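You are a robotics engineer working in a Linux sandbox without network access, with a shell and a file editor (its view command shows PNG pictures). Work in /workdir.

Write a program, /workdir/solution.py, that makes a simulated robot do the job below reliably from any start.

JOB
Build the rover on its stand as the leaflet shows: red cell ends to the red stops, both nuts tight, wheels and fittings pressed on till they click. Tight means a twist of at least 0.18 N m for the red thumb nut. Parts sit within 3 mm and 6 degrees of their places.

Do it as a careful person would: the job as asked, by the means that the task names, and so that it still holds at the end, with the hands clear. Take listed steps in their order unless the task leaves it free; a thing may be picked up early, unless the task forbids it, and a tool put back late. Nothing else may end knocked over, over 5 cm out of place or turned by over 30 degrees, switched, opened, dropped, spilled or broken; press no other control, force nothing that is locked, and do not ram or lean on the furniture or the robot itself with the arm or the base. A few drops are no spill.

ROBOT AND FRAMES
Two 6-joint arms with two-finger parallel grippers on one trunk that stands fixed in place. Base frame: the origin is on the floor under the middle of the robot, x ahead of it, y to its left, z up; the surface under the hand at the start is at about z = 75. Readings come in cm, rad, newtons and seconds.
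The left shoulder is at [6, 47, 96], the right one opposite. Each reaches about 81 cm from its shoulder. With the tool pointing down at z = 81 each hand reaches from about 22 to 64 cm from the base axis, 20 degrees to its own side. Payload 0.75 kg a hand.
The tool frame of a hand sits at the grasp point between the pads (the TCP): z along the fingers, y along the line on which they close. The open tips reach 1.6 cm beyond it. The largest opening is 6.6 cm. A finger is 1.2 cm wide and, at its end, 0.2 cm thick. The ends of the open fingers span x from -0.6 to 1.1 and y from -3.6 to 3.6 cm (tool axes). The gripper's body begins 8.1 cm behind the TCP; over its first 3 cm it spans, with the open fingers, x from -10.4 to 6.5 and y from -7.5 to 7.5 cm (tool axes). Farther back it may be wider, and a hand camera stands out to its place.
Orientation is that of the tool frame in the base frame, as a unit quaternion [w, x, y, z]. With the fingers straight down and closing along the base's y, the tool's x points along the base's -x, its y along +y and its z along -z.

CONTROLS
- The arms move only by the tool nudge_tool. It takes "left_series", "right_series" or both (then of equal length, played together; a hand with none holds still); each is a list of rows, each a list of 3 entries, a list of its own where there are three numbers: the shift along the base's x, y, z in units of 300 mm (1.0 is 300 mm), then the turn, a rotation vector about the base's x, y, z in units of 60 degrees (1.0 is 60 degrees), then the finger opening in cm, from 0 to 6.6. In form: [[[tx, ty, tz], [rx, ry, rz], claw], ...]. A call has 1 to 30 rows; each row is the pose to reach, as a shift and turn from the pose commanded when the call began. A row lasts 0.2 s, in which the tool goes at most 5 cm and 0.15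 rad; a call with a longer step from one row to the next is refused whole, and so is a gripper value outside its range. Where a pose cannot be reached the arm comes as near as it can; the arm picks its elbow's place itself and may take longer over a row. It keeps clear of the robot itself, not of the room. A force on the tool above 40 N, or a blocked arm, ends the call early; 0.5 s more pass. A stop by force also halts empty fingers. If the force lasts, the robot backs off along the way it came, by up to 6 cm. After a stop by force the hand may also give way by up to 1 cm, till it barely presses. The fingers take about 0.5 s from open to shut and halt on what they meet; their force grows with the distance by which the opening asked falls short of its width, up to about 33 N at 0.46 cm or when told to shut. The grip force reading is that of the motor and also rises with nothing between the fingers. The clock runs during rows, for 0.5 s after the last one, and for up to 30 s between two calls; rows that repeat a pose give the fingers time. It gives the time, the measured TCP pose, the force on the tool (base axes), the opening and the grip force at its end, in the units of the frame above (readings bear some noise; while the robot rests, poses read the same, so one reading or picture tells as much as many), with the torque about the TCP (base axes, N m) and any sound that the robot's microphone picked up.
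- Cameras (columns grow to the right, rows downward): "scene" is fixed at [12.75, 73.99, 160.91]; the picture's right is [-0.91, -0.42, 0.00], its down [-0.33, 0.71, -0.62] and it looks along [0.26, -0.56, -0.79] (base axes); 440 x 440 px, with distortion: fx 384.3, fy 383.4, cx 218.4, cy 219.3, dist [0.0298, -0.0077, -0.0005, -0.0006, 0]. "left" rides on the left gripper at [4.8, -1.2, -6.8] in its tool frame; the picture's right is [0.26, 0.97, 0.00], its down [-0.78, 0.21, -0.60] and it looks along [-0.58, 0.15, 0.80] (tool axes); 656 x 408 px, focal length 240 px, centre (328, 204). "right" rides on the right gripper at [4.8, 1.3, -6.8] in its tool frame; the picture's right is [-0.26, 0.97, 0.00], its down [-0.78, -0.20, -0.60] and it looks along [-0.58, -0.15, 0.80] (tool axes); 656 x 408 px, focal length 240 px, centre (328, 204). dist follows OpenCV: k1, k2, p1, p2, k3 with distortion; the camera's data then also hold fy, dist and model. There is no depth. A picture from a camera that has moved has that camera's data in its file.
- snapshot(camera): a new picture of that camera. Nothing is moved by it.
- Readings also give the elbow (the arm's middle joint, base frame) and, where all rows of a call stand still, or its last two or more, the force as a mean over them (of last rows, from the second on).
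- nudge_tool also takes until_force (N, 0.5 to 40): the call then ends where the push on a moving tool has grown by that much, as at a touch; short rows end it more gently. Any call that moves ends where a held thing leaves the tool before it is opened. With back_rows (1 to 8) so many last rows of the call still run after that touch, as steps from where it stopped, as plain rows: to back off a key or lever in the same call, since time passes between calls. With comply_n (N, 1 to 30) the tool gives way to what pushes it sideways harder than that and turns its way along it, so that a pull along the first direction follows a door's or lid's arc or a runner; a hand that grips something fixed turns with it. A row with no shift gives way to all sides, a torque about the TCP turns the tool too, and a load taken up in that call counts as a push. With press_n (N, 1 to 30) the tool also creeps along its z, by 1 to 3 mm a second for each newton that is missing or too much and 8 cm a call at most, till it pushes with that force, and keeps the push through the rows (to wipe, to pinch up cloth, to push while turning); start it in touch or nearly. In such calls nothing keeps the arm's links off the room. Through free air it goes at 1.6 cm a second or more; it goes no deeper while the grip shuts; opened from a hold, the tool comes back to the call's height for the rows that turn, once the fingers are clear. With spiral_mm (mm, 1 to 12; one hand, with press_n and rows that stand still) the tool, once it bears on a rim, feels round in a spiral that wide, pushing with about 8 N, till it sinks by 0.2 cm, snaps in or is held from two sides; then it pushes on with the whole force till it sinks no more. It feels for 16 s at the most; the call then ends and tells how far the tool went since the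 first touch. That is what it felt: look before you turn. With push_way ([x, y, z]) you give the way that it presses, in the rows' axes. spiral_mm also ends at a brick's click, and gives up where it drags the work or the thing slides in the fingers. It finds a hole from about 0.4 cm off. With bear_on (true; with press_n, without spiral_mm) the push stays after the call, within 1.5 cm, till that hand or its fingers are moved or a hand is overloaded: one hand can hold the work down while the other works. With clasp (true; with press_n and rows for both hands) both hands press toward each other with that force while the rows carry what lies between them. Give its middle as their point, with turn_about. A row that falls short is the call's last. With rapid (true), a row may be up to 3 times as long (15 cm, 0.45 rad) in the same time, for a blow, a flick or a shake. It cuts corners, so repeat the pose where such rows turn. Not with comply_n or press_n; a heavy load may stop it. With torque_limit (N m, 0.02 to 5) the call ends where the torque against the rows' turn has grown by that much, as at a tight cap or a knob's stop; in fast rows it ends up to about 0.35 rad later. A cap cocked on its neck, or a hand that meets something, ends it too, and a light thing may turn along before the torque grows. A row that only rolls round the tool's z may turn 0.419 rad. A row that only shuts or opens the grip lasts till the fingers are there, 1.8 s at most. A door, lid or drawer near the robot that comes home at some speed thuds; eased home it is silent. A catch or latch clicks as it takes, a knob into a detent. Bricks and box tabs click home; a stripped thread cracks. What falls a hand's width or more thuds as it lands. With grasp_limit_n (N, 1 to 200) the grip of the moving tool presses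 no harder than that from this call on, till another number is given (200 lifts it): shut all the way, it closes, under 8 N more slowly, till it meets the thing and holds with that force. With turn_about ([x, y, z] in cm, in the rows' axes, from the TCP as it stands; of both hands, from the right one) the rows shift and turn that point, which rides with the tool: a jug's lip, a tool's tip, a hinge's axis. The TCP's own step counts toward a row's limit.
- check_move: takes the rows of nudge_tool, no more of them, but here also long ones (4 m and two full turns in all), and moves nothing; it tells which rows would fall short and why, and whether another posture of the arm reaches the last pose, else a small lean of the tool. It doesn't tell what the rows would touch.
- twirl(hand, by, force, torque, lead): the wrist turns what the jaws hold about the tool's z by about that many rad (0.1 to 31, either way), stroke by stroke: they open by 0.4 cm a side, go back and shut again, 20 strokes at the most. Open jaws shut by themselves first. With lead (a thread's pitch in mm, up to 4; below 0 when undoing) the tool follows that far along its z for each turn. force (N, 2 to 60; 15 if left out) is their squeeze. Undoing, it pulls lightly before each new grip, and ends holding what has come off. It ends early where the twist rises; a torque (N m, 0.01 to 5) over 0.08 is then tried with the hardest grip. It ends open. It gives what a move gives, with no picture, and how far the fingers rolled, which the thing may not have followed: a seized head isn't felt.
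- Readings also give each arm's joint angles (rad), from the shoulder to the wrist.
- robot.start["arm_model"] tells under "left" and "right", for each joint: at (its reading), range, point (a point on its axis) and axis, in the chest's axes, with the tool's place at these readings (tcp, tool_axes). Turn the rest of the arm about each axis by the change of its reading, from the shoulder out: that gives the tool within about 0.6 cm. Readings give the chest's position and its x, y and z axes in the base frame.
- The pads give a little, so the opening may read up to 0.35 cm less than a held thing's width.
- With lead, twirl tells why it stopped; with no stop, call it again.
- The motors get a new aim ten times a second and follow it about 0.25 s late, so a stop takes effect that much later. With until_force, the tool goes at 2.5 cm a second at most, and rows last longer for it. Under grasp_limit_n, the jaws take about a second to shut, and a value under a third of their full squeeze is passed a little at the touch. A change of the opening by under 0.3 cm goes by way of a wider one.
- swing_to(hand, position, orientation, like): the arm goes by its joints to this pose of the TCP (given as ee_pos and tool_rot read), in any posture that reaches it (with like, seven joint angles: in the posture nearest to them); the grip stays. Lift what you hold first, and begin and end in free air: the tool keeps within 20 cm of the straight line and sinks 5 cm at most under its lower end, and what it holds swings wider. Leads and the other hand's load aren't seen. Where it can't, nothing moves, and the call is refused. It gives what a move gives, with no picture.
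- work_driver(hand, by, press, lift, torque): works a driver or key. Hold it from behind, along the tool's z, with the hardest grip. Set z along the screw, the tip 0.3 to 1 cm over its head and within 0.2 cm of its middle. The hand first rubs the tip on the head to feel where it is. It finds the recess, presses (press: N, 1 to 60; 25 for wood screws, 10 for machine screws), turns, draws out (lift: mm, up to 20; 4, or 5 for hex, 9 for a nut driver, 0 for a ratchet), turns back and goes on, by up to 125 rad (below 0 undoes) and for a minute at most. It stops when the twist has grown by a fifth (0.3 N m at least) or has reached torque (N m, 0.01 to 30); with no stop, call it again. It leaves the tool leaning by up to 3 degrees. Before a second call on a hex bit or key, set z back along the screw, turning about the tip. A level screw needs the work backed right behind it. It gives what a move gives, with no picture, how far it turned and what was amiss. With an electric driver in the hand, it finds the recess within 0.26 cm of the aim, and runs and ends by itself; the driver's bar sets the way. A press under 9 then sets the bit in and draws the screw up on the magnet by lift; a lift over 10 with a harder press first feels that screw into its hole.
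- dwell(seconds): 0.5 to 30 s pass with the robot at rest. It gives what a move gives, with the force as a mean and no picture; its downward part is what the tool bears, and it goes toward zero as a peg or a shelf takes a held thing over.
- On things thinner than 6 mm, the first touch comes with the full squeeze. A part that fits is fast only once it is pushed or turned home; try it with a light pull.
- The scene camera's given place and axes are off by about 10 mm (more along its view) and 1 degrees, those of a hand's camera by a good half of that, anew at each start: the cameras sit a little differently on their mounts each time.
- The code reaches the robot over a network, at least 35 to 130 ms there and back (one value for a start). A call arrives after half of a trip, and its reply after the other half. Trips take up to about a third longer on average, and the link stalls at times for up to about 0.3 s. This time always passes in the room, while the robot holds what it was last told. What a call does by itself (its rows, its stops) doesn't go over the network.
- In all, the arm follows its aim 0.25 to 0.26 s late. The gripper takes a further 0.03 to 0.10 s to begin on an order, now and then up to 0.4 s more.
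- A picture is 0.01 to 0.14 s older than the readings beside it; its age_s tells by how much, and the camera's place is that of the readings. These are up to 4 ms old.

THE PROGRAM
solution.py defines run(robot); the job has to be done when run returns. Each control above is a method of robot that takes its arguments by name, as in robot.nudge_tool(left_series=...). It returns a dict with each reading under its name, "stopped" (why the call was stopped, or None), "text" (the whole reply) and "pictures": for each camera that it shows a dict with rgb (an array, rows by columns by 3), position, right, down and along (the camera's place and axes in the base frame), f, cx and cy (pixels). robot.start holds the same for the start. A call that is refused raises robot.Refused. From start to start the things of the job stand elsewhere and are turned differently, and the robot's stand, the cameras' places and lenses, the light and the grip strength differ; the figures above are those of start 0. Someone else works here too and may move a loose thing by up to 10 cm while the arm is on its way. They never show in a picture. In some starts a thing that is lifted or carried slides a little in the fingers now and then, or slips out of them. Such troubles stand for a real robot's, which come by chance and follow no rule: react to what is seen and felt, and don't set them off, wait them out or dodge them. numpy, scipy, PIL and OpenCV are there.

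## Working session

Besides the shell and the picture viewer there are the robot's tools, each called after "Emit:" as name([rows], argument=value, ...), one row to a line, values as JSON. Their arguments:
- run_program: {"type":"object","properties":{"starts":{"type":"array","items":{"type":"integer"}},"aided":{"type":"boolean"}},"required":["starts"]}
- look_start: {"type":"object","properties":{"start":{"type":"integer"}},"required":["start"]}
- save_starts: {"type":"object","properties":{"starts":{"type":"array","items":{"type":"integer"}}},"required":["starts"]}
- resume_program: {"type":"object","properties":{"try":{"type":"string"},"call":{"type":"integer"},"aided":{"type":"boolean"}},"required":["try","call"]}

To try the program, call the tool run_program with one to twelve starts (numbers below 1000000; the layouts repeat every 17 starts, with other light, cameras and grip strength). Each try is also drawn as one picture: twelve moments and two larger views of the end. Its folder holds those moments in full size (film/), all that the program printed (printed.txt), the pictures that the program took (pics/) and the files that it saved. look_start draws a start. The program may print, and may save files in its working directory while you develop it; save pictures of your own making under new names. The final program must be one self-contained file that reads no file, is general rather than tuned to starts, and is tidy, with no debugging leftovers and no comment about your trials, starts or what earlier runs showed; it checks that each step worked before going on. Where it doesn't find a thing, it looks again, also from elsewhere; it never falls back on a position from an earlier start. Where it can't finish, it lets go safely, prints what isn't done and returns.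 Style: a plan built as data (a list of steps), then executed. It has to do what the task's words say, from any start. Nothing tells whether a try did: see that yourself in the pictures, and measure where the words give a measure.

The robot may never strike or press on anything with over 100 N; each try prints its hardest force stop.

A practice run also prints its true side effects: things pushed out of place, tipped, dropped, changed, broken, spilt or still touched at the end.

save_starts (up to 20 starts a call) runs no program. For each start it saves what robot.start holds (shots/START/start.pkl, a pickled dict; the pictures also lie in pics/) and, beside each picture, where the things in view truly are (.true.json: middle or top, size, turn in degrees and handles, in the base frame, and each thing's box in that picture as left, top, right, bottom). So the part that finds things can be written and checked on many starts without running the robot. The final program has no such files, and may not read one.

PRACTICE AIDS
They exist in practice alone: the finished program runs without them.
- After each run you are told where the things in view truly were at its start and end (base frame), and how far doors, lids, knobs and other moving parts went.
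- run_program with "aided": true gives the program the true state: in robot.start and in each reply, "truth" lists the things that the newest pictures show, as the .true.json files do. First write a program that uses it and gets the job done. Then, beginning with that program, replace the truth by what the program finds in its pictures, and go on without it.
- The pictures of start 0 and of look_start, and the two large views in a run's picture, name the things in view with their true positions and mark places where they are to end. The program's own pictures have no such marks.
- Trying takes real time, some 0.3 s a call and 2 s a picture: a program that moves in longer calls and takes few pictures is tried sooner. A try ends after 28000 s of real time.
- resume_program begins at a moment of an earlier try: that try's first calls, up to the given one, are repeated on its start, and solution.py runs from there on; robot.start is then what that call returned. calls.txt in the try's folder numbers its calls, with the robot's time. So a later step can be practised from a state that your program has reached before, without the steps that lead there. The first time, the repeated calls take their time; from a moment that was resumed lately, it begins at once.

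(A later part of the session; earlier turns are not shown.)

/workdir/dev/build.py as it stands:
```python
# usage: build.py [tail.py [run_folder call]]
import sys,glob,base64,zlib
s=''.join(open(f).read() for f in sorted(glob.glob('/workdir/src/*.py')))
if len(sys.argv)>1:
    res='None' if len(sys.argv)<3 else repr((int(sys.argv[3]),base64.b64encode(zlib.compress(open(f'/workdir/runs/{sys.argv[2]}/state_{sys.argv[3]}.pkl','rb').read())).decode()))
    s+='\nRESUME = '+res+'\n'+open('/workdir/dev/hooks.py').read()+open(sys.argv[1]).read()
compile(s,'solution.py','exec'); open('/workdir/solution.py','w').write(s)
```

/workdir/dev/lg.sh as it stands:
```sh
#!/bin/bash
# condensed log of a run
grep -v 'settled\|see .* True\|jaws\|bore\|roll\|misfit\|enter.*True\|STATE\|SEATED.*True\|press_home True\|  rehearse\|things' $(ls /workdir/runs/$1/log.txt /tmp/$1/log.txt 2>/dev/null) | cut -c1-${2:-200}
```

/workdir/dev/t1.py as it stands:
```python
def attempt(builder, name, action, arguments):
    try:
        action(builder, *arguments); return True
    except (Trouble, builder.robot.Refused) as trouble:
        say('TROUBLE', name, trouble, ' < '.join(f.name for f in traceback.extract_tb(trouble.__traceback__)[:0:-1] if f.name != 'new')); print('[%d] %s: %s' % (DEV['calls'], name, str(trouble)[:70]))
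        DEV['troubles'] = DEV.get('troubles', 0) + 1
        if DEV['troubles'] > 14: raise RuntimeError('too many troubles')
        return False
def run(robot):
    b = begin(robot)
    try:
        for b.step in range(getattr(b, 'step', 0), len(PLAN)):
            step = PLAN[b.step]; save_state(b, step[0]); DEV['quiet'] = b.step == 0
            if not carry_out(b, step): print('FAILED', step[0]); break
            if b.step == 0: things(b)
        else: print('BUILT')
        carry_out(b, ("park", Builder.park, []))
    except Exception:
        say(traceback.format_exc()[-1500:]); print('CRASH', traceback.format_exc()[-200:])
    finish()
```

```bash
cd /workdir && python dev/build.py dev/t1.py && cat dev/stub.py | head -120 && (timeout 500 python dev/stub.py 34 2>&1 | tail -30)
```

```text
# kinematic stand-in with perfect sight, for catching slips in the code and the planning
import runpy,sys,os,pickle,numpy as np,time
D='/tmp/stub'+sys.argv[1]*sys.argv[1].isdigit(); os.makedirs(D,exist_ok=True); os.chdir(D)
G={'__name__':'sol'}; exec(compile(open('/workdir/solution.py').read(),'solution.py','exec'),G); globals().update({k:v for k,v in G.items() if k[:2]!='__'})
class Robot:
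    class Refused(Exception): pass
    def __init__(s,n):
        s.start=pickle.load(open(f'/workdir/shots/{n}/start.pkl','rb')); s.r={k:v for k,v in s.start.items()}; s.r['text']=''; s.r['stopped']=None; s.n=0; s.rows=0; s.pics=0
        s.T={k:Linkage(k).tool(np.delete(s.r[k+'_joint angles'],2)) for k in ('left','right')}
    def nudge_tool(s,**kw):
        for side in s.T:
            rows=kw.get(side+'_series')
            if not rows: continue
            assert len(rows)<=30; last=s.T[side]
            for p,w,c in rows:
                T=moved(s.T[side],np.r_[np.array(p)*30,np.array(w)*PI/3]); d=step_between(last,T); assert norm(d[:3])<=5 and (norm(d[3:])<=.15 or norm(d[:3])<1e-6 and norm(d[3:])<.419),d; last=T
            s.T[side]=T; q=Linkage(side).joints(T); s.r[side+'_joint angles']=list(np.insert(q,2,0)); s.r[side+'_ee_pos']=list(T[:3,3])
            s.r[side+'_finger_gap']=c if c>0 else s.width
            s.r['time_s']+=len(rows)*.2+.6
        return dict(s.r)
    def snapshot(s,camera): s.pics+=1; return dict(s.r)
    def __getattr__(s,k): return lambda **kw: dict(s.r)
Arm.PLAY=Arm.PLAY_PER_CM=np.zeros(6); Arm.SAG=np.zeros(6); Arm.STIFFNESS=np.ones(6)*1e9
class V: pass
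_e=exposure; G['exposure']=lambda v,*a:(0,0,0) if isinstance(v,V) else _e(v,*a); Workshop.linked=lambda s:True
def snap(s): s.robot.snapshot(camera=s.side); return V()
Arm.snapshot=snap; Eye.calibrate=lambda s,v:1; World.observe=lambda *a,**k:True; World.check_ends=lambda *a:None; World.discover=lambda *a:None
_take=Workshop.take
def take(s,thing,arm,grip,tool): R.width=grip.width-.1; return _take(s,thing,arm,grip,tool)
Workshop.take=take
_roll=Builder.roll; twist=[0]
def roll(s,arm,axis,hold,a,b,push=None):
    _roll(s,arm,axis,hold,a,b,push); twist[0]+=(a-b) if push else 0; arm.torque=np.array([0,0,.3 if twist[0]>37 else .05])
Builder.roll=roll
_screw=Builder.screw
def screw(s,*a): twist[0]=0; return _screw(s,*a)
Builder.screw=screw
_bear=Builder.press_home
def ph(s,arm,seat,aside): arm.heard+=' snap'; return True
Builder.press_home=ph; Chart.add=lambda *a:None; Eye.aim=lambda *a:None
def survey(s):
    import glob
    F=sorted(glob.glob(f'/workdir/runs/*_start{n}/state_*.pkl'),key=lambda f:(-int(f.split('/')[3][:3]),int(f.split('_')[-1][:-4])))
    if n>33:
        old=Unpickler(open([f for f in F if not f.endswith('_0.pkl')][0],'rb')).load(); s.world.chart=old.world.chart
        L=[(t.kind.name,t.pose,t.credit) for t in old.world.things]
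        for k in s.arms: s.arms[k].tool.offsets=old.arms[k].tool.offsets; s.arms[k].tool.adjust(np.zeros(12))
    else: s.world.chart.__dict__.update(pickle.load(open(f'/workdir/dev/sv/chart{n}.pkl','rb'))); L=pickle.load(open(f'/workdir/dev/sv/sv{n}.pkl','rb'))[0]
    for name,where,credit in L:
        k=[k for k in KIT if k.name==name][0]; t=Thing(s.world.filter,k); t.local=where; t.credit=credit; s.world.things.append(t)
    for k in KIT:
        for t in sorted(s.world.of(k),key=lambda t:-t.credit)[k.count:]: s.world.things.remove(t)
PLAN[0]=(PLAN[0][0],survey,[])
PLAN[:]=[(a,getattr(Builder,f.__name__,f) if f is not survey else f,c) for a,f,c in PLAN]
for n in map(int,sys.argv[1:]):
    R=Robot(n if n<34 else 17+n%17); t=time.time(); G['run'](R); print(n,'sim %.0fs pics %d cpu %.0fs'%(R.r['time_s'],R.pics,time.time()-t))
BUILT
34 sim 1104s pics 218 cpu 95s
```

```bash
cd /workdir && cat dev/sim.py
```

```text
# stand-in with drawn pictures and simple holding; usage: sim.py start [event=call ...]
import sys,os,pickle,numpy as np,time
N=int(sys.argv[1]); os.makedirs(f'/tmp/sim{N}',exist_ok=True); os.chdir(f'/tmp/sim{N}')
G={'__name__':'sol'}; exec(compile(open('/workdir/solution.py').read(),'solution.py','exec'),G); globals().update({k:v for k,v in G.items() if k[:2]!='__'})
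COL=dict(orange=(205,90,35),red=(200,35,30),blue=(35,95,190),teal=(25,125,112),green=(25,105,50),yellow=(205,160,30),wood=(190,140,80),black=(15,15,17),slate=(50,50,58),white=(215,212,200),metal=(190,190,195),steel=(100,105,115),faint=(120,115,90),open=(0,0,0),paper=(215,205,185))
class Robot:
    class Refused(Exception): pass
    def __init__(s,n):
        s.start=pickle.load(open(f'/workdir/shots/{n}/start.pkl','rb')); s.r={k:v for k,v in s.start.items()}; s.r['text']=''; s.r['stopped']=None; s.pics=0; s.n=0
        s.T={k:Linkage(k).tool(np.delete(s.r[k+'_joint angles'],2)) for k in ('left','right')}; s.rng=np.random.default_rng(n)
        s.off={k:s.rng.normal(size=6)*1.3*DEG for k in s.T}; s.held={k:None for k in s.T}; s.mount={}; s.nom={}
        for k in s.T:
            p=s.start['pictures'][k]; s.nom[k]=inv(s.T[k])@camera_of(p); s.mount[k]=moved(inv(s.T[k])@pose(p['position'],Rotation.from_matrix(np.array([p['right'],p['down'],p['along']]).T).as_matrix()),s.rng.normal(size=6)*[.2,.2,.3,.005,.005,.005])
        kinds={k.name:k for k in G.values() if isinstance(k,Kind)}; s.things=[]
        for k in kinds.values():
            for name,where,credit in sorted([t for t in pickle.load(open(f'/workdir/dev/sv/sv{n}.pkl','rb'))[0] if t[0]==k.name],key=lambda t:-t[2])[:k.count]: s.things.append([k,s.lay(k,where)])
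        s.events={int(a.split('=')[1]):a.split('=')[0] for a in sys.argv[2:]}; s.due=None
    def lay(s,k,where,floor=None):
        rest=max(k.rests,key=lambda r:r[2,:3]@where[2,:3]); m=carry(where,k.middle)
        out=pose(m,turn_onto(where[:3,:3]@rest[2,:3],UP)@where[:3,:3]); out[2,3]=TABLE+(k.raised if floor is None else floor)+carry(rest,k.middle)[2]
        return out@pose(-k.middle)
    def true(s,side): L=Linkage(side); return L.tool(L.joints(s.T[side])+s.off[side])
    def nudge_tool(s,**kw):
        s.n+=1; s.r['stopped']=None; s.due=s.events.get(s.n,s.due)
        for side in s.T:
            rows=kw.get(side+'_series')
            if not rows: continue
            assert len(rows)<=30; last=s.T[side]
            for p,w,c in rows:
                T=moved(s.T[side],np.r_[np.array(p)*30,np.array(w)*PI/3]); d=step_between(last,T); assert norm(d[:3])<=5 and (norm(d[3:])<=.15 or norm(d[:3])<1e-6 and norm(d[3:])<.419),d; last=T
            q=Linkage(side).joints(T)
            if norm(Linkage(side).tool(q)[:3,3]-T[:3,3])>.05: print('  out of reach',s.n)
            far=norm((T-s.T[side])[:3,3])>8
            s.T[side]=T; s.r[side+'_joint angles']=list(np.insert(q,2,0)); s.r[side+'_ee_pos']=list(T[:3,3]); tool=s.true(side); h=s.held[side]
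            if h: h[0][1]=tool@h[1]
            if h and s.due=='drop' and far:
                k=h[0][0]; h[0][1]=s.lay(k,pose((36,30+s.rng.uniform(-3,3),75))@rot_z(s.rng.uniform(0,6))@k.rests[s.rng.integers(len(k.rests))],0); s.held[side]=h=None; s.due=None; s.r['stopped']='the thing left the fingers'; print('  dropped',k.name)
            if h and s.due=='slide' and far: h[1]=pose(TIP)@rot_y(.15)@shift(z=.2)@pose(-TIP)@h[1]; h[0][1]=tool@h[1]; s.due=None; print('  slid',h[0][0].name)
            if not h and s.due=='move' and far:
                t=min(s.things,key=lambda t:norm(carry(t[1],t[0].middle)-T[:3,3])); t[1]=s.lay(t[0],pose((36,28,0))@rot_z(1)@pose(-t[1][:3,3]*[1,1,0])@t[1]); s.due=None; print('  moved',t[0].name)
            if h and c>h[2]+.1: s.held[side]=h=None
            if not h and c<s.r[side+'_finger_gap']-.1:
                for t in s.things:
                    P=carry(inv(tool)@t[1],t[0].points); P=P[(np.abs(P[:,0]-.28)<.6)&(P[:,2]<1.6)&(P[:,2]>.3)&(np.abs(P[:,1])<s.r[side+'_finger_gap']/2+.05)]
                    if len(P)>1 and np.ptp(P[:,1])>c and (not h or len(P)>h[3]): h=[t,inv(tool)@t[1],np.ptp(P[:,1]),len(P)]
                s.held[side]=h
            s.r[side+'_finger_gap']=h[2]-.05 if h else c
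            s.r['time_s']+=len(rows)*.2+.6
        return dict(s.r)
    def snapshot(s,camera):
        s.pics+=1; tool=s.true(camera); L=Lens(tool@s.mount[camera],240.2,(328,204),(408,656)); eye=L.camera[:3,3]; gap=s.r[camera+'_finger_gap']
        rays=L.rays(np.stack(np.meshgrid(np.arange(656),np.arange(408)),-1)); depth=np.full((408,656),1e9); im=np.zeros((408,656,3),np.float32)+(135,138,128)
        for so in [x for k,w in s.things for x in placed(k.solids,w)]+placed(fingers(gap)+knuckles(gap),tool):
            z=(so.corners-eye)@L.camera[:3,2]
            if z.max()<.5: continue
            px=L.project(so.corners); lo=np.clip(px.min(0),0,(656,408)).astype(int); hi=np.clip(px.max(0)+2,0,(656,408)).astype(int); sl=np.s_[lo[1]:hi[1],lo[0]:hi[0]]
            if (hi<=lo).any(): continue
            d,i,nrm=cast([so],eye,rays[sl].reshape(-1,3)); d=d.reshape(depth[sl].shape); m=d<depth[sl]; depth[sl][m]=d[m]
            im[sl][m]=np.outer(.72+.28*nrm[m.ravel()]@unit([-.4,.5,1]),COL[so.material])
        im=cv2.GaussianBlur(im,(0,0),.8)+s.rng.normal(size=im.shape)*1.5
        C=s.T[camera]@s.nom[camera]; return dict(text='taken',stopped=None,pictures={camera:dict(rgb=im.clip(0,255).astype(np.uint8),f=240.2,cx=328,cy=204,position=C[:3,3],right=C[:3,0],down=C[:3,1],along=C[:3,2])})
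    def __getattr__(s,k): return lambda **kw: dict(s.r)
Arm.PLAY=Arm.PLAY_PER_CM=np.zeros(6); Arm.SAG=np.zeros(6); Arm.STIFFNESS=np.ones(6)*1e9
R=Robot(N); t=time.time(); G['run'](R); print(N,'sim %.0fs pics %d cpu %.0fs'%(R.r['time_s'],R.pics,time.time()-t))
```

Emit:
run_program(starts=[52,54,57,64])

```text
start 52: the program ran to its end; ended at 813 s after 593 calls; force stops 0; side effects: none; picture: runs/032_start52/film.png
truly, at the start (base frame, cm): build stand middle [54.9, 25.7, 76.8], turned 94.0 degrees; orange chassis middle [52.8, 69.8, 77.4], turned -91.0 degrees; blue deck middle [53.4, 56.0, 77.7], turned -91.0 degrees; gear motor middle [53.1, 9.3, 76.6], turned -173.0 degrees; gear motor middle [53.1, 0.1, 76.6], turned -173.0 degrees; gear motor middle [47.7, 9.3, 76.6], turned -173.0 degrees; gear motor middle [47.7, 0.1, 76.6], turned -173.0 degrees; teal cell middle [53.1, -8.9, 76.3], turned -161.0 degrees; teal cell middle [47.7, -8.9, 76.3], turned -161.0 degrees; rover wheel middle [60.1, 10.8, 78.4], turned -104.0 degrees; rover wheel middle [60.1, 4.1, 78.4], turned -104.0 degrees; rover wheel middle [60.1, -2.6, 78.4], turned -104.0 degrees; rover wheel middle [60.1, -9.3, 78.4], turned -104.0 degrees; red thumb nut middle [52.8, 43.2, 75.8], turned 157.0 degrees; red thumb nut middle [48.2, 37.3, 75.8], turned 66.0 degrees; white bumper middle [48.2, 79.5, 76.4], turned -18.0 degrees
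truly, at the end (base frame, cm): build stand middle [54.9, 25.7, 76.8], turned 94.0 degrees; orange chassis middle [56.2, 26.6, 80.4], turned 91.0 degrees; blue deck middle [53.7, 55.9, 77.7], turned -92.0 degrees; gear motor middle [61.4, 23.1, 79.3], turned -176.0 degrees; gear motor middle [49.2, 22.8, 81.2], turned -179.0 degrees; gear motor middle [61.3, 30.3, 79.3], turned -2.0 degrees; gear motor middle [49.1, 30.2, 81.1], turned -176.0 degrees; teal cell middle [53.2, 26.5, 80.2], turned -179.0 degrees; teal cell middle [57.2, 26.6, 79.6], turned -178.0 degrees; rover wheel middle [59.9, 10.4, 78.4], turned -179.0 degrees; rover wheel middle [60.0, 3.7, 78.4], turned 1.0 degrees; rover wheel middle [60.0, -3.0, 78.4], turned -102.0 degrees; rover wheel middle [60.2, -9.6, 78.4], turned -179.0 degrees; red thumb nut middle [52.8, 43.2, 75.8], turned 157.0 degrees; red thumb nut middle [48.2, 37.3, 75.8], turned 66.0 degrees; white bumper middle [49.2, 69.1, 76.7], turned 179.0 degrees
[38] fit the chassis: the stand isn't seen
[43] fit the chassis: the stand isn't seen
[448] fit the bumper: the bumper doesn't go in
[455] fit the bumper: the chassis isn't seen
[500] fit the bumper: the bumper isn't seen in the fingers
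[526] fit the bumper: the bumper isn't seen in the fingers
[555] fit the bumper: the bumper isn't seen in the fingers
[580] fit the bumper: the bumper isn't seen in the fingers
FAILED fit the bumper

start 54: the program ran to its end; ended at 982 s after 741 calls; force stops 0; side effects: none; picture: runs/032_start54/film.png
truly, at the start (base frame, cm): build stand middle [47.5, 15.0, 76.8], turned -90.0 degrees; orange chassis middle [47.4, 51.3, 77.4], turned -90.0 degrees; blue deck middle [50.7, 31.1, 77.7], turned -113.0 degrees; gear motor middle [48.1, -5.7, 76.6], turned -173.0 degrees; gear motor middle [48.1, -14.9, 76.6], turned -173.0 degrees; gear motor middle [42.7, -5.7, 76.6], turned -173.0 degrees; gear motor middle [42.7, -14.9, 76.6], turned -173.0 degrees; teal cell middle [48.1, -23.9, 76.3], turned -161.0 degrees; teal cell middle [42.7, -23.9, 76.3], turned -161.0 degrees; rover wheel middle [55.1, -4.2, 78.4], turned -104.0 degrees; rover wheel middle [55.1, -10.9, 78.4], turned -104.0 degrees; rover wheel middle [55.1, -17.6, 78.4], turned -104.0 degrees; rover wheel middle [55.1, -24.3, 78.4], turned -104.0 degrees; red thumb nut middle [29.2, 26.9, 75.8], turned -142.0 degrees; red thumb nut middle [30.6, 3.6, 75.8], turned 70.0 degrees; white bumper middle [33.1, 51.3, 76.7], turned -90.0 degrees
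truly, at the end (base frame, cm): build stand middle [47.5, 15.0, 76.8], turned -90.0 degrees; orange chassis middle [57.8, 11.9, 78.5], turned 180.0 degrees; blue deck middle [58.5, 10.9, 80.8], turned 180.0 degrees; gear motor middle [54.2, 17.1, 79.2], turned 130.0 degrees; gear motor middle [54.2, 4.7, 79.1], turned 130.0 degrees; rover wheel middle [56.2, -4.5, 78.4], turned -1.0 degrees; rover wheel middle [56.3, -11.2, 78.4], turned -1.0 degrees; rover wheel middle [56.2, -17.8, 78.4], turned -1.0 degrees; rover wheel middle [56.1, -24.5, 78.4], turned -1.0 degrees; red thumb nut middle [54.0, 10.9, 82.3], turned -114.0 degrees; red thumb nut middle [30.6, 3.6, 75.8], turned 70.0 degrees; white bumper middle [57.8, 21.7, 78.3], turned 180.0 degrees; round laser scanner middle [70.5, -25.5, 76.9], turned -83.0 degrees; blue sonar sensor middle [37.9, 0.3, 76.3], turned -177.0 degrees; black aerial middle [35.9, -26.0, 79.9], turned -93.0 degrees; yellow lead middle [32.6, -49.8, 75.7]
[362] fit the bumper: the chassis isn't seen
[369] fit the bumper: the chassis isn't seen
[478] fit the bumper: the bumper doesn't go in
[582] tighten the left nut: a pose is out of reach
[594] regroup: the rover isn't where it was
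[635] tighten the left nut: the nut isn't seen on its stud
[648] regroup: the rover isn't where it was
[658] regroup: the rover isn't where it was
[668] regroup: the rover isn't where it was
[683] tighten the left nut: the nut isn't seen on its stud
[695] regroup: the rover isn't where it was
[705] regroup: the rover isn't where it was
[715] regroup: the rover isn't where it was
[729] tighten the left nut: the nut isn't seen on its stud
[741] regroup: the rover isn't where it was
CRASH on.py", line 2507, in attempt
    if DEV['troubles'] > 14: raise RuntimeError('too many troubles')
                             ^^^^^^^^^^^^^^^^^^^^^^^^^^^^^^^^^^^^^^^
RuntimeError: too many troubles

start 57: the program ran to its end; ended at 2501 s after 1434 calls; force stops 0; side effects: none; picture: runs/032_start57/film.png
truly, at the start (base frame, cm): build stand middle [54.7, 16.4, 76.8], turned -10.0 degrees; orange chassis middle [47.3, 51.3, 77.4], turned -90.0 degrees; blue deck middle [48.3, 37.5, 77.7], turned -90.0 degrees; gear motor middle [48.1, -5.7, 76.6], turned -174.0 degrees; gear motor middle [48.1, -14.9, 76.6], turned -174.0 degrees; gear motor middle [42.7, -5.7, 76.6], turned -174.0 degrees; gear motor middle [42.7, -14.9, 76.6], turned -174.0 degrees; teal cell middle [48.1, -23.9, 76.3], turned -162.0 degrees; teal cell middle [42.7, -23.9, 76.3], turned -162.0 degrees; rover wheel middle [55.1, -4.2, 78.4], turned -104.0 degrees; rover wheel middle [55.1, -10.9, 78.4], turned -104.0 degrees; rover wheel middle [55.1, -17.6, 78.4], turned -104.0 degrees; rover wheel middle [55.1, -24.3, 78.4], turned -104.0 degrees; red thumb nut middle [27.5, 45.4, 75.8], turned 16.0 degrees; red thumb nut middle [32.2, 16.2, 75.8], turned -160.0 degrees;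 white bumper middle [45.3, 62.0, 76.4], turned 8.0 degrees
truly, at the end (base frame, cm): orange chassis middle [51.6, 17.8, 79.8], turned 6.0 degrees; blue deck middle [51.5, 18.8, 82.2], turned 6.0 degrees; gear motor middle [48.5, 12.2, 79.5], turned 96.0 degrees; gear motor middle [47.2, 24.6, 79.4], turned 119.0 degrees; rover wheel middle [55.9, -4.7, 78.4], turned -3.0 degrees; rover wheel middle [55.8, -11.4, 78.4], turned -2.0 degrees; rover wheel middle [55.5, -18.1, 78.4], turned -2.0 degrees; rover wheel middle [55.5, -24.7, 78.4], turned -2.0 degrees; red thumb nut middle [56.1, 19.3, 81.9], turned 115.0 degrees; red thumb nut middle [46.8, 18.2, 81.9], turned -57.0 degrees; white bumper middle [52.7, 8.0, 79.6], turned 7.0 degrees; green rover board middle [69.9, -22.8, 76.1], turned 110.0 degrees; round laser scanner middle [26.9, -21.3, 77.0], turned -75.0 degrees; blue sonar sensor middle [52.4, 10.6, 83.0], turned 6.0 degrees; black aerial middle [35.3, -26.0, 79.9], turned -91.0 degrees; yellow lead middle [32.6, -49.8, 75.7]
[888] fit the board: the board couldn't be taken
[1000] fit the board: the board couldn't be taken
[1094] fit the board: the board couldn't be taken
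[1198] fit the board: the board couldn't be taken
[1312] fit the board: the board couldn't be taken
[1426] fit the board: the board couldn't be taken
FAILED fit the board

start 64: the program ran to its end; ended at 795 s after 500 calls; force stops 0; side effects: none; picture: runs/032_start64/film.png
truly, at the start (base frame, cm): build stand middle [47.5, 30.0, 76.8], turned -90.0 degrees; orange chassis middle [45.3, 67.6, 77.4], turned -80.0 degrees; blue deck middle [48.7, 54.2, 77.7], turned -80.0 degrees; gear motor middle [48.9, 9.2, 76.6], turned -145.0 degrees; gear motor middle [48.9, 0.0, 76.6], turned -145.0 degrees; gear motor middle [43.5, 9.1, 76.6], turned -145.0 degrees; gear motor middle [43.5, -0.1, 76.6], turned -145.0 degrees; teal cell middle [49.0, -9.0, 76.3], turned -132.0 degrees; teal cell middle [43.6, -9.1, 76.3], turned -132.0 degrees; rover wheel middle [55.9, 10.7, 78.4], turned -97.0 degrees; rover wheel middle [55.9, 4.0, 78.4], turned -97.0 degrees; rover wheel middle [55.9, -2.7, 78.4], turned -97.0 degrees; rover wheel middle [56.0, -9.4, 78.4], turned -97.0 degrees; red thumb nut middle [58.5, 40.6, 75.8], turned 77.0 degrees; red thumb nut middle [33.5, 37.4, 75.8], turned -75.0 degrees; white bumper middle [31.2, 65.0, 76.7], turned -80.0 degrees
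truly, at the end (base frame, cm): build stand middle [47.5, 30.0, 76.8], turned -90.0 degrees; orange chassis middle [48.5, 30.0, 79.8], turned 89.0 degrees; blue deck middle [47.5, 29.9, 82.2], turned 89.0 degrees; gear motor middle [53.6, 26.2, 79.4], turned 179.0 degrees; gear motor middle [41.2, 26.4, 79.4], turned 179.0 degrees; gear motor middle [53.7, 33.5, 79.4], turned 102.0 degrees; gear motor middle [41.4, 33.7, 79.5], turned -1.0 degrees; rover wheel middle [56.6, 10.5, 78.4], turned 4.0 degrees; rover wheel middle [56.6, 3.8, 78.4], turned -95.0 degrees; rover wheel middle [56.5, -2.9, 78.4], turned 0.0 degrees; rover wheel middle [56.7, -9.6, 78.4], turned -95.0 degrees; red thumb nut middle [61.8, 33.9, 75.8], turned 77.0 degrees; red thumb nut middle [47.6, 34.7, 81.9], turned 73.0 degrees; white bumper middle [58.3, 29.8, 79.6], turned 89.0 degrees; green rover board middle [48.2, 19.3, 76.1], turned -137.0 degrees; round laser scanner middle [32.0, 12.4, 77.3], turned -132.0 degrees
[461] fit the right nut: no grip takes the nut to its place
[470] fit the right nut: no grip takes the nut to its place
[476] fit the right nut: no grip takes the nut to its place
[482] fit the right nut: no grip takes the nut to its place
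[488] fit the right nut: no grip takes the nut to its place
[494] fit the right nut: no grip takes the nut to its place
FAILED fit the right nut
```

```bash
cd /workdir && dev/lg.sh 032_start52 170 | head -120
```

```text
[22 56s] burden 4.2 [55.16 25.4 ] -177
[22 56s] burden 0.9 [55.16 25.4 ] 3
[22 56s] route chassis [53.18 69.64 77.52] left grip 11 lean 15 relay None
[38 100s] TROUBLE fit the chassis the stand isn't seen peek < approach < mount
[43 105s] TROUBLE fit the chassis the stand isn't seen peek < approach < mount
[55 126s] route chassis [53.15 69.63 77.56] left grip 10 lean 16 relay None
[78 156s]   rubbed 0.11 [0.23 0.06 0.35] [-0.1 -0.7 -0.2] F [-3.6  2.2 -0.6] gap 3.29
[82 161s]   rubbed 0.11 [ 0.05  0.05 -0.03] [ 0.1 -0.1 -0.1] F [-7.3  4.2  6.5] gap 3.29
[87 165s] route motor [47.79  8.91 76.58] left grip 0 lean 9 relay None
[112 195s]   see motor False q0.50 sh1.00 n160 d [0. 0. 0.] [0. 0. 0.]
[112 195s]   see motor False q0.51 sh1.00 n161 d [0. 0. 0.] [0. 0. 0.]
[112 195s]   see motor False q0.49 sh1.00 n159 d [0. 0. 0.] [0. 0. 0.]
[114 196s]   see motor False q0.50 sh1.00 n156 d [0. 0. 0.] [0. 0. 0.]
[114 196s]   see motor False q0.49 sh1.00 n161 d [0. 0. 0.] [0. 0. 0.]
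[114 196s]   see motor False q0.49 sh1.00 n159 d [0. 0. 0.] [0. 0. 0.]
[116 198s]   see motor False q0.52 sh1.00 n130 d [0. 0. 0.] [0. 0. 0.]
[116 198s]   see motor False q0.53 sh1.00 n123 d [0. 0. 0.] [0. 0. 0.]
[116 198s]   see motor False q0.49 sh1.00 n127 d [0. 0. 0.] [0. 0. 0.]
[120 202s] route motor [52.93  8.9  76.77] left grip 5 lean 17 relay None
[143 224s]   see motor False q0.49 sh1.00 n161 d [0. 0. 0.] [0. 0. 0.]
[143 224s]   see motor False q0.45 sh1.00 n203 d [0. 0. 0.] [0. 0. 0.]
[143 224s]   see motor False q0.56 sh1.00 n166 d [0. 0. 0.] [0. 0. 0.]
[145 226s]   see motor False q0.52 sh1.00 n158 d [0. 0. 0.] [0. 0. 0.]
[145 226s]   see motor False q0.51 sh1.00 n168 d [0. 0. 0.] [0. 0. 0.]
[145 226s]   see motor False q0.49 sh1.00 n200 d [0. 0. 0.] [0. 0. 0.]
[147 227s]   see motor False q0.51 sh1.00 n160 d [0. 0. 0.] [0. 0. 0.]
[151 231s] route motor [47.69 -0.25 76.63] left grip 5 lean 21 relay None
[183 265s] route motor [53.08 -0.22 76.7 ] left grip 5 lean 31 relay None
[223 306s] route cell [47.69 -9.17 76.18] right grip 2 lean 19 relay [47.69  3.83 76.35]
[240 332s] route cell [47.96  0.63 76.52] left grip 1 lean 23 relay None
[275 374s] route cell [53.12 -9.2  76.14] right grip 2 lean 23 relay [47.69  3.83 76.35]
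[291 397s] route cell [48.01  0.57 76.45] left grip 5 lean 21 relay None
[326 436s]   see cell False q0.49 sh1.00 n96 d [0. 0. 0.] [0. 0. 0.]
[330 439s] route bumper [48.27 79.18 76.51] left grip 5 lean 15 relay None
[355 477s]    ! nudge_tool None ['heard: snap']
[356 479s]    ! nudge_tool None ['heard: pop']
[358 481s]    ! nudge_tool None ['heard: snap']
[376 498s]   rubbed 0.11 [ 0.03 -0.17  0.22] [-0.3 -0.2 -0.3] F [-6.2  2.4 -1.1] gap 3.08
[385 507s] press_home False
[385 507s] enter False
[387 509s]   see chassis False q0.40 sh0.55 n365 d [0. 0. 0.] [0. 0. 0.]
[389 510s]   see chassis False q0.23 sh0.58 n411 d [0. 0. 0.] [0. 0. 0.]
[416 541s] press_home False
[416 541s] enter False
[420 544s]   see chassis False q0.42 sh0.58 n425 d [0. 0. 0.] [0. 0. 0.]
[446 573s] press_home False
[446 573s] enter False
[448 575s] TROUBLE fit the bumper the bumper doesn't go in insert < mount
[452 580s]    ! nudge_tool None ['heard: pop']
[453 580s]   see chassis False q0.04 sh0.58 n438 d [0. 0. 0.] [0. 0. 0.]
[453 580s]   see bumper False q0.21 sh0.86 n263 d [0. 0. 0.] [0. 0. 0.]
[455 582s]   see chassis False q0.07 sh0.57 n532 d [0. 0. 0.] [0. 0. 0.]
[455 582s] TROUBLE fit the bumper the chassis isn't seen peek < approach < mount
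[468 605s]   see chassis False q0.18 sh0.93 n842 d [0. 0. 0.] [0. 0. 0.]
[470 607s] route bumper [48.31 79.43 76.21] left grip 0 lean 3 relay [49.  69.  75.2]
[486 635s] route bumper [49.11 69.38 76.64] left grip 8 lean 30 relay None
[488 637s]   see bumper False q0.45 sh1.00 n165 d [0. 0. 0.] [0. 0. 0.]
[488 637s] relocate bumper False [49.11 69.38 76.64]
[490 640s]   see bumper False q0.53 sh1.00 n207 d [0. 0. 0.] [0. 0. 0.]
[490 640s] relocate bumper False [49.07 69.36 76.59]
[498 656s]   see chassis None q0.90 sh0.14 n13 d [0. 0. 0.] [0. 0. 0.]
[498 656s]   see bumper False q0.54 sh0.97 n274 d [0. 0. 0.] [0. 0. 0.]
[498 656s]   see bumper False q0.54 sh0.97 n273 d [0. 0. 0.] [0. 0. 0.]
[498 656s]   see bumper False q0.54 sh0.97 n273 d [0. 0. 0.] [0. 0. 0.]
[500 658s]   see bumper False q0.29 sh0.86 n187 d [0. 0. 0.] [0. 0. 0.]
[500 658s]   see bumper False q0.29 sh0.86 n187 d [0. 0. 0.] [0. 0. 0.]
[500 658s]   see bumper False q0.28 sh0.86 n190 d [0. 0. 0.] [0. 0. 0.]
[500 658s]   see bumper False q0.29 sh0.86 n187 d [0. 0. 0.] [0. 0. 0.]
[500 658s] TROUBLE fit the bumper the bumper isn't seen in the fingers check_hold < approach < mount
[511 676s] route bumper [49.13 69.41 76.69] left grip 8 lean 29 relay None
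[513 682s]   see bumper False q0.55 sh1.00 n166 d [0. 0. 0.] [0. 0. 0.]
[513 682s] relocate bumper False [49.13 69.41 76.69]
[515 684s]   see bumper False q0.50 sh1.00 n212 d [0. 0. 0.] [0. 0. 0.]
[515 684s] relocate bumper False [49.11 69.31 76.63]
[526 702s]   see bumper False q0.27 sh0.83 n179 d [0. 0. 0.] [0. 0. 0.]
[526 702s]   see bumper False q0.27 sh0.83 n178 d [0. 0. 0.] [0. 0. 0.]
[526 702s]   see bumper False q0.27 sh0.83 n180 d [0. 0. 0.] [0. 0. 0.]
[526 702s]   see bumper False q0.27 sh0.83 n179 d [0. 0. 0.] [0. 0. 0.]
[526 702s] TROUBLE fit the bumper the bumper isn't seen in the fingers check_hold < approach < mount
[537 720s] route bumper [49.14 69.31 76.65] left grip 8 lean 30 relay None
[539 727s]   see bumper False q0.51 sh1.00 n169 d [0. 0. 0.] [0. 0. 0.]
[539 727s] relocate bumper False [49.14 69.31 76.65]
[541 729s]   see bumper False q0.53 sh1.00 n208 d [0. 0. 0.] [0. 0. 0.]
[541 729s] relocate bumper False [49.09 69.27 76.62]
[551 745s]   see chassis None q0.87 sh0.14 n12 d [0. 0. 0.] [0. 0. 0.]
[553 746s]   see bumper False q0.47 sh0.87 n188 d [0. 0. 0.] [0. 0. 0.]
[553 746s]   see bumper False q0.47 sh0.87 n188 d [0. 0. 0.] [0. 0. 0.]
[553 746s]   see bumper False q0.47 sh0.87 n188 d [0. 0. 0.] [0. 0. 0.]
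[555 748s]   see bumper False q0.29 sh0.60 n195 d [0. 0. 0.] [0. 0. 0.]
[555 748s]   see bumper False q0.29 sh0.60 n195 d [0. 0. 0.] [0. 0. 0.]
[555 748s]   see bumper False q0.29 sh0.60 n195 d [0. 0. 0.] [0. 0. 0.]
[555 748s]   see bumper False q0.29 sh0.60 n195 d [0. 0. 0.] [0. 0. 0.]
[555 748s] TROUBLE fit the bumper the bumper isn't seen in the fingers check_hold < enter < insert < mount
[566 766s] route bumper [49.25 69.18 76.71] left grip 8 lean 29 relay None
[568 772s]   see bumper False q0.47 sh1.00 n165 d [0. 0. 0.] [0. 0. 0.]
[568 772s] relocate bumper False [49.25 69.18 76.71]
[570 774s]   see bumper False q0.51 sh1.00 n208 d [0. 0. 0.] [0. 0. 0.]
[570 774s] relocate bumper False [49.2  69.11 76.63]
[578 789s]   see chassis None q0.90 sh0.15 n12 d [0. 0. 0.] [0. 0. 0.]
[578 789s]   see bumper False q0.46 sh0.96 n268 d [0. 0. 0.] [0. 0. 0.]
[578 789s]   see bumper False q0.46 sh0.96 n266 d [0. 0. 0.] [0. 0. 0.]
[578 789s]   see bumper False q0.46 sh0.96 n263 d [0. 0. 0.] [0. 0. 0.]
[580 791s]   see bumper False q0.29 sh0.76 n188 d [0. 0. 0.] [0. 0. 0.]
[580 791s]   see bumper False q0.30 sh0.76 n187 d [0. 0. 0.] [0. 0. 0.]
[580 791s]   see bumper False q0.30 sh0.76 n187 d [0. 0. 0.] [0. 0. 0.]
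[580 791s]   see bumper False q0.29 sh0.76 n188 d [0. 0. 0.] [0. 0. 0.]
[580 791s] TROUBLE fit the bumper the bumper isn't seen in the fingers check_hold < approach < mount
[593 813s] END real 1283s
```

View /workdir/runs/032_start52/film.png

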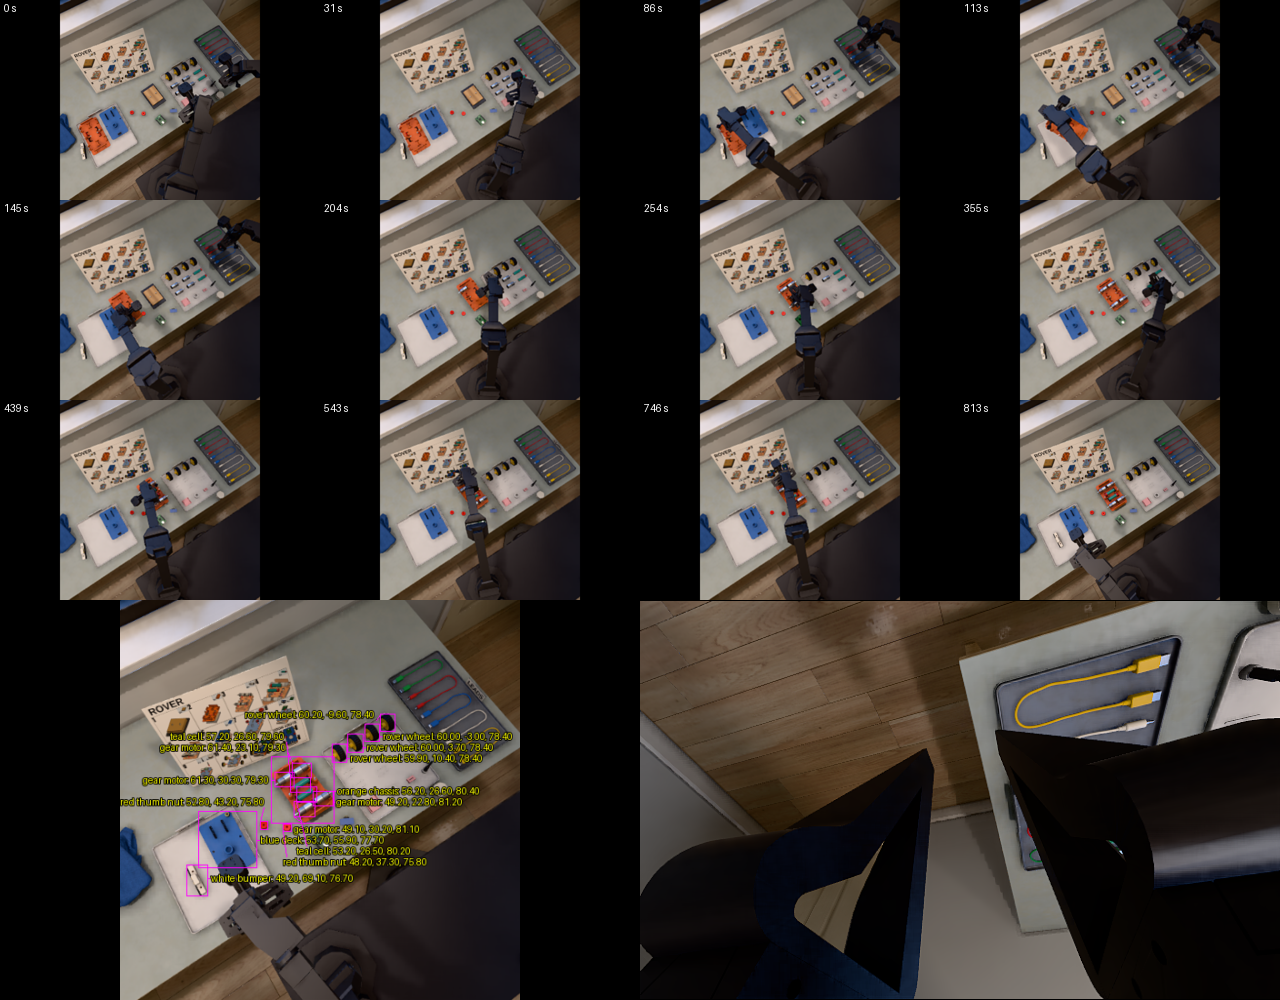

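```bash
cd /workdir && awk -F'[][ ]' '$2>=340 && $2<=392' runs/032_start52/log.txt | cut -c1-170; cat dev/rp.py; python dev/rp.py 032_start52 352 362
```

```text
[343 467s]   see chassis True q0.84 sh0.61 n478 d [-0.06  0.02 -0.02] [ 0.  -0.2 -0. ]
[343 467s]   see bumper True q0.94 sh0.81 n228 d [-0.08 -0.12  0.  ] [ 0.2 -0.8 -0.4]
[345 469s]   see chassis True q0.88 sh0.52 n344 d [-0.03  0.02  0.01] [ 0.  -0.1 -0. ]
[345 469s]   see bumper True q0.78 sh0.80 n231 d [-0.  0. -0.] [-0.1 -0.  -0. ]
[347 470s]   see chassis True q0.86 sh0.53 n337 d [-0.01  0.01 -0.  ] [ 0. -0. -0.]
[347 470s]   see bumper True q0.73 sh0.80 n229 d [-0.  0.  0.] [-0.1 -0.  -0. ]
[350 473s]   settled [0.04 0.02 0.18] [-0.1  0.   0.2] F [ 3.5 -1.5 -0.4]
[350 473s]   misfit 1.17 0.05 0.2 off seat [-0.04 -0.02  1.17] [ 0.1 -0.1 -0.2]
[351 474s]   bore [-0.09 -0.04 -0.3 ] [0.1 0.4 0.1] F [-4.7  1.1  2.5] gap 3.08
[352 474s]   see chassis True q0.92 sh0.54 n324 d [-0.01  0.02  0.  ] [ 0. -0. -0.]
[352 474s]   see bumper True q0.83 sh0.80 n229 d [ 0.   -0.01 -0.  ] [ 0.2 -0.   0.1]
[352 474s]   misfit 0.99 0.11 0.4 off seat [ 0.1  -0.04  0.99] [ 0.3 -0.3 -0.1]
[353 476s]   bore [ 0.01 -0.08  0.05] [-0.2  0.1  0.2] F [0.2 0.  0.8] gap 3.08
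[354 476s]   see chassis True q0.81 sh0.48 n324 d [-0.   -0.02 -0.01] [ 0.  -0.   0.1]
[354 476s]   see bumper True q0.79 sh0.80 n226 d [-0. -0.  0.] [ 0.1 -0.   0.1]
[354 476s]   misfit 0.43 0.03 0.4 off seat [0.   0.02 0.43] [ 0.4 -0.2 -0.2]
[355 477s]    ! nudge_tool None ['heard: snap']
[355 477s]   bore [-0.02 -0.05 -0.14] [-0.1  0.1  0. ] F [-1.6 -0.3  4.5] gap 3.08
[355 477s] enter True
[356 479s]    ! nudge_tool None ['heard: pop']
[356 479s]   jaws left (4.36,) gap 4.36
[358 481s]    ! nudge_tool None ['heard: snap']
[358 481s]   jaws left (0,) gap 3.08
[358 481s]   misfit 0.18 0.11 0.3 off seat [-0.03  0.09  0.18] [ 0.3  0.  -0.1]
[360 482s]   see chassis True q0.78 sh0.52 n351 d [-0.05 -0.01 -0.14] [0.  0.3 0. ]
[360 482s]   see bumper True q0.89 sh0.80 n225 d [0.08 0.01 0.13] [-0.3 -0.3 -0.3]
[362 484s]   see chassis True q0.77 sh0.53 n361 d [-0.03  0.01 -0.11] [ 0.1  0.4 -0. ]
[362 484s]   see bumper True q0.90 sh0.84 n226 d [0.03 0.01 0.03] [-0.2  0.6 -0.1]
[367 489s]   settled [ 0.02  0.02 -0.19] [-0.1 -0.   0.1] F [-8.4  2.4 -4. ]
[367 489s]   misfit 1.54 0.03 0.1 off seat [-0.02 -0.02  1.54] [ 0.1  0.  -0.1]
[368 490s]   bore [ 0.01  0.   -0.43] [-0.1 -0.  -0. ] F [-1.3  0.1  0.3] gap 3.08
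[369 490s]   see chassis True q0.73 sh0.55 n367 d [-0.01  0.02 -0.13] [-0.   0.5  0. ]
[369 490s]   see bumper True q0.92 sh0.84 n256 d [0.09 0.01 0.03] [-0.5  2.5  0.1]
[369 490s]   misfit 1.27 0.14 2.0 off seat [ 0.08 -0.04  1.28] [-0.2 -2.  -0.3]
[370 491s]   bore [-0.03 -0.02 -0.34] [-0.   0.5  0.1] F [-8.4  3.3 -3.2] gap 3.08
[371 491s]   see chassis True q0.76 sh0.56 n395 d [-0.    0.   -0.11] [0.1 0.5 0. ]
[371 491s]   see bumper True q0.89 sh0.84 n254 d [ 0.03 -0.    0.02] [0.1 0.8 0.1]
[371 491s]   misfit 0.93 0.12 0.8 off seat [ 0.1  -0.02  0.93] [ 0.2 -0.8 -0.2]
[372 493s]   bore [-0.07 -0.05 -0.36] [ 0.  -0.1  0.1] F [-7.8  2.9 -3.1] gap 3.08
[373 493s]   see chassis True q0.79 sh0.57 n396 d [ 0.01 -0.01 -0.06] [0.  0.5 0.1]
[373 493s]   see bumper True q0.87 sh0.84 n251 d [0.01 0.   0.01] [-0.   0.4  0. ]
[373 493s]   misfit 0.65 0.11 0.2 off seat [0.11 0.   0.65] [ 0.   0.1 -0.1]
[374 494s]   bore [-0.09 -0.05 -0.52] [-0.1  0.   0.1] F [ 2.2 -0.3 -3.4] gap 3.08
[375 494s]   see chassis True q0.79 sh0.57 n390 d [ 0.01 -0.01 -0.04] [0.1 0.4 0. ]
[375 494s]   see bumper True q0.90 sh0.84 n259 d [ 0.01  0.   -0.01] [-0.   0.1  0. ]
[375 494s]   misfit 0.56 0.09 0.4 off seat [0.09 0.01 0.56] [ 0.1  0.4 -0.1]
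[376 498s]   rubbed 0.11 [ 0.03 -0.17  0.22] [-0.3 -0.2 -0.3] F [-6.2  2.4 -1.1] gap 3.08
[377 498s]   see chassis True q0.75 sh0.56 n391 d [ 0.01 -0.01 -0.01] [ 0.1  0.2 -0. ]
[377 498s]   see bumper True q0.82 sh0.84 n253 d [-0.03  0.01 -0.  ] [-0.2 -0.7 -0. ]
[377 498s]   misfit 0.31 0.09 1.2 off seat [0.06 0.08 0.31] [0.2 1.2 0.3]
[378 499s]   bore [-0.08 -0.03 -0.32] [ 0.   0.1 -0.2] F [ 6.3 -3.1 -1.3] gap 3.09
[379 500s]   bore [-0.09 -0.03 -0.33] [ 0.1  0.4 -0.1] F [ 0.5  0.6 -0.5] gap 3.09
[380 501s]   bore [-0.1   0.01 -0.43] [-0.   0.1  0.1] F [-7.4  3.1 -1.9] gap 3.09
[381 502s]   bore [-0.13 -0.05 -0.24] [ 0.1  0.4 -0.2] F [-0.9 -0.5 -1. ] gap 3.09
[382 504s]   bore [-0.11 -0.07 -0.36] [-0.   0.4 -0.2] F [-1.9  0.8 -1.5] gap 3.09
[383 505s]   bore [-0.11 -0.03 -0.44] [ 0.   0.4 -0.1] F [ 0.3  0.4 -0.2] gap 3.09
[384 506s]   bore [-0.15  0.01 -0.47] [0.1 0.5 0.1] F [1.2 0.3 0. ] gap 3.09
[385 507s]   bore [-0.17  0.01 -0.5 ] [0.1 0.5 0. ] F [-8.7  2.9 -1.4] gap 3.09
[385 507s] press_home False
[385 507s] enter False
[385 507s]   misfit -0.44 0.23 0.5 off seat [ 0.21  0.07 -0.44] [-0.1 -0.5 -0. ]
[387 509s]   see chassis False q0.40 sh0.55 n365 d [0. 0. 0.] [0. 0. 0.]
[387 509s]   see bumper True q0.90 sh0.84 n254 d [0.07 0.01 0.03] [-0.4  2.   0.2]
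[389 510s]   see chassis False q0.23 sh0.58 n411 d [0. 0. 0.] [0. 0. 0.]
[389 510s]   see bumper True q0.57 sh0.85 n266 d [ 0.06 -0.    0.02] [0.1 2.3 0.1]
import pickle,sys
f=open(f'/workdir/runs/{sys.argv[1]}/replies.pkl','rb'); a,b=int(sys.argv[2]),int(sys.argv[3])
while 1:
    try: n,k,kw,r=pickle.load(f)
    except EOFError: break
    if a<=n<=b and k!='snapshot':
        s='left' if 'left_series' in kw else 'right'
        print(n,s[0],r.get(s+'_ee_pos'),r.get(s+'_contact_force'),r.get(s+'_torque'),r.get(s+'_finger_gap'),r.get('heard') or '', len(kw.get(s+'_series',[])), [round(x*30,2) for x in kw[s+'_series'][-1][0]])
353 l [64.91, 26.2, 81.83] [0.2, 0.0, 0.8] [0.0, 0.04, -0.06] 3.08  3 [-0.17, 0.01, -0.44]
355 l [64.94, 26.18, 81.48] [-1.6, -0.3, 4.5] [-0.15, 0.24, -0.14] 3.08 snap 3 [0.0, 0.01, -0.55]
356 l [64.89, 26.24, 81.57] [-5.1, 1.8, 0.8] [-0.06, -0.03, 0.03] 4.36 pop 1 [0.0, 0.0, 0.0]
357 l [64.89, 26.24, 81.57] [0.1, -0.4, -0.5] [-0.05, -0.03, -0.02] 4.4  1 [0.17, -0.24, 1.29]
358 l [64.89, 26.22, 81.59] [3.5, -2.7, 0.9] [0.06, 0.16, -0.01] 3.08 snap 1 [0.0, 0.0, 0.0]
359 l [64.71, 26.26, 82.25] [1.5, -1.8, -6.7] [-0.17, -0.35, 0.11] 3.08  5 [0.17, -0.12, 2.59]
361 l [64.64, 26.21, 82.59] [9.0, -2.7, -6.0] [-0.15, -0.25, 0.1] 3.08  3 [-0.39, -0.2, 0.02]
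```

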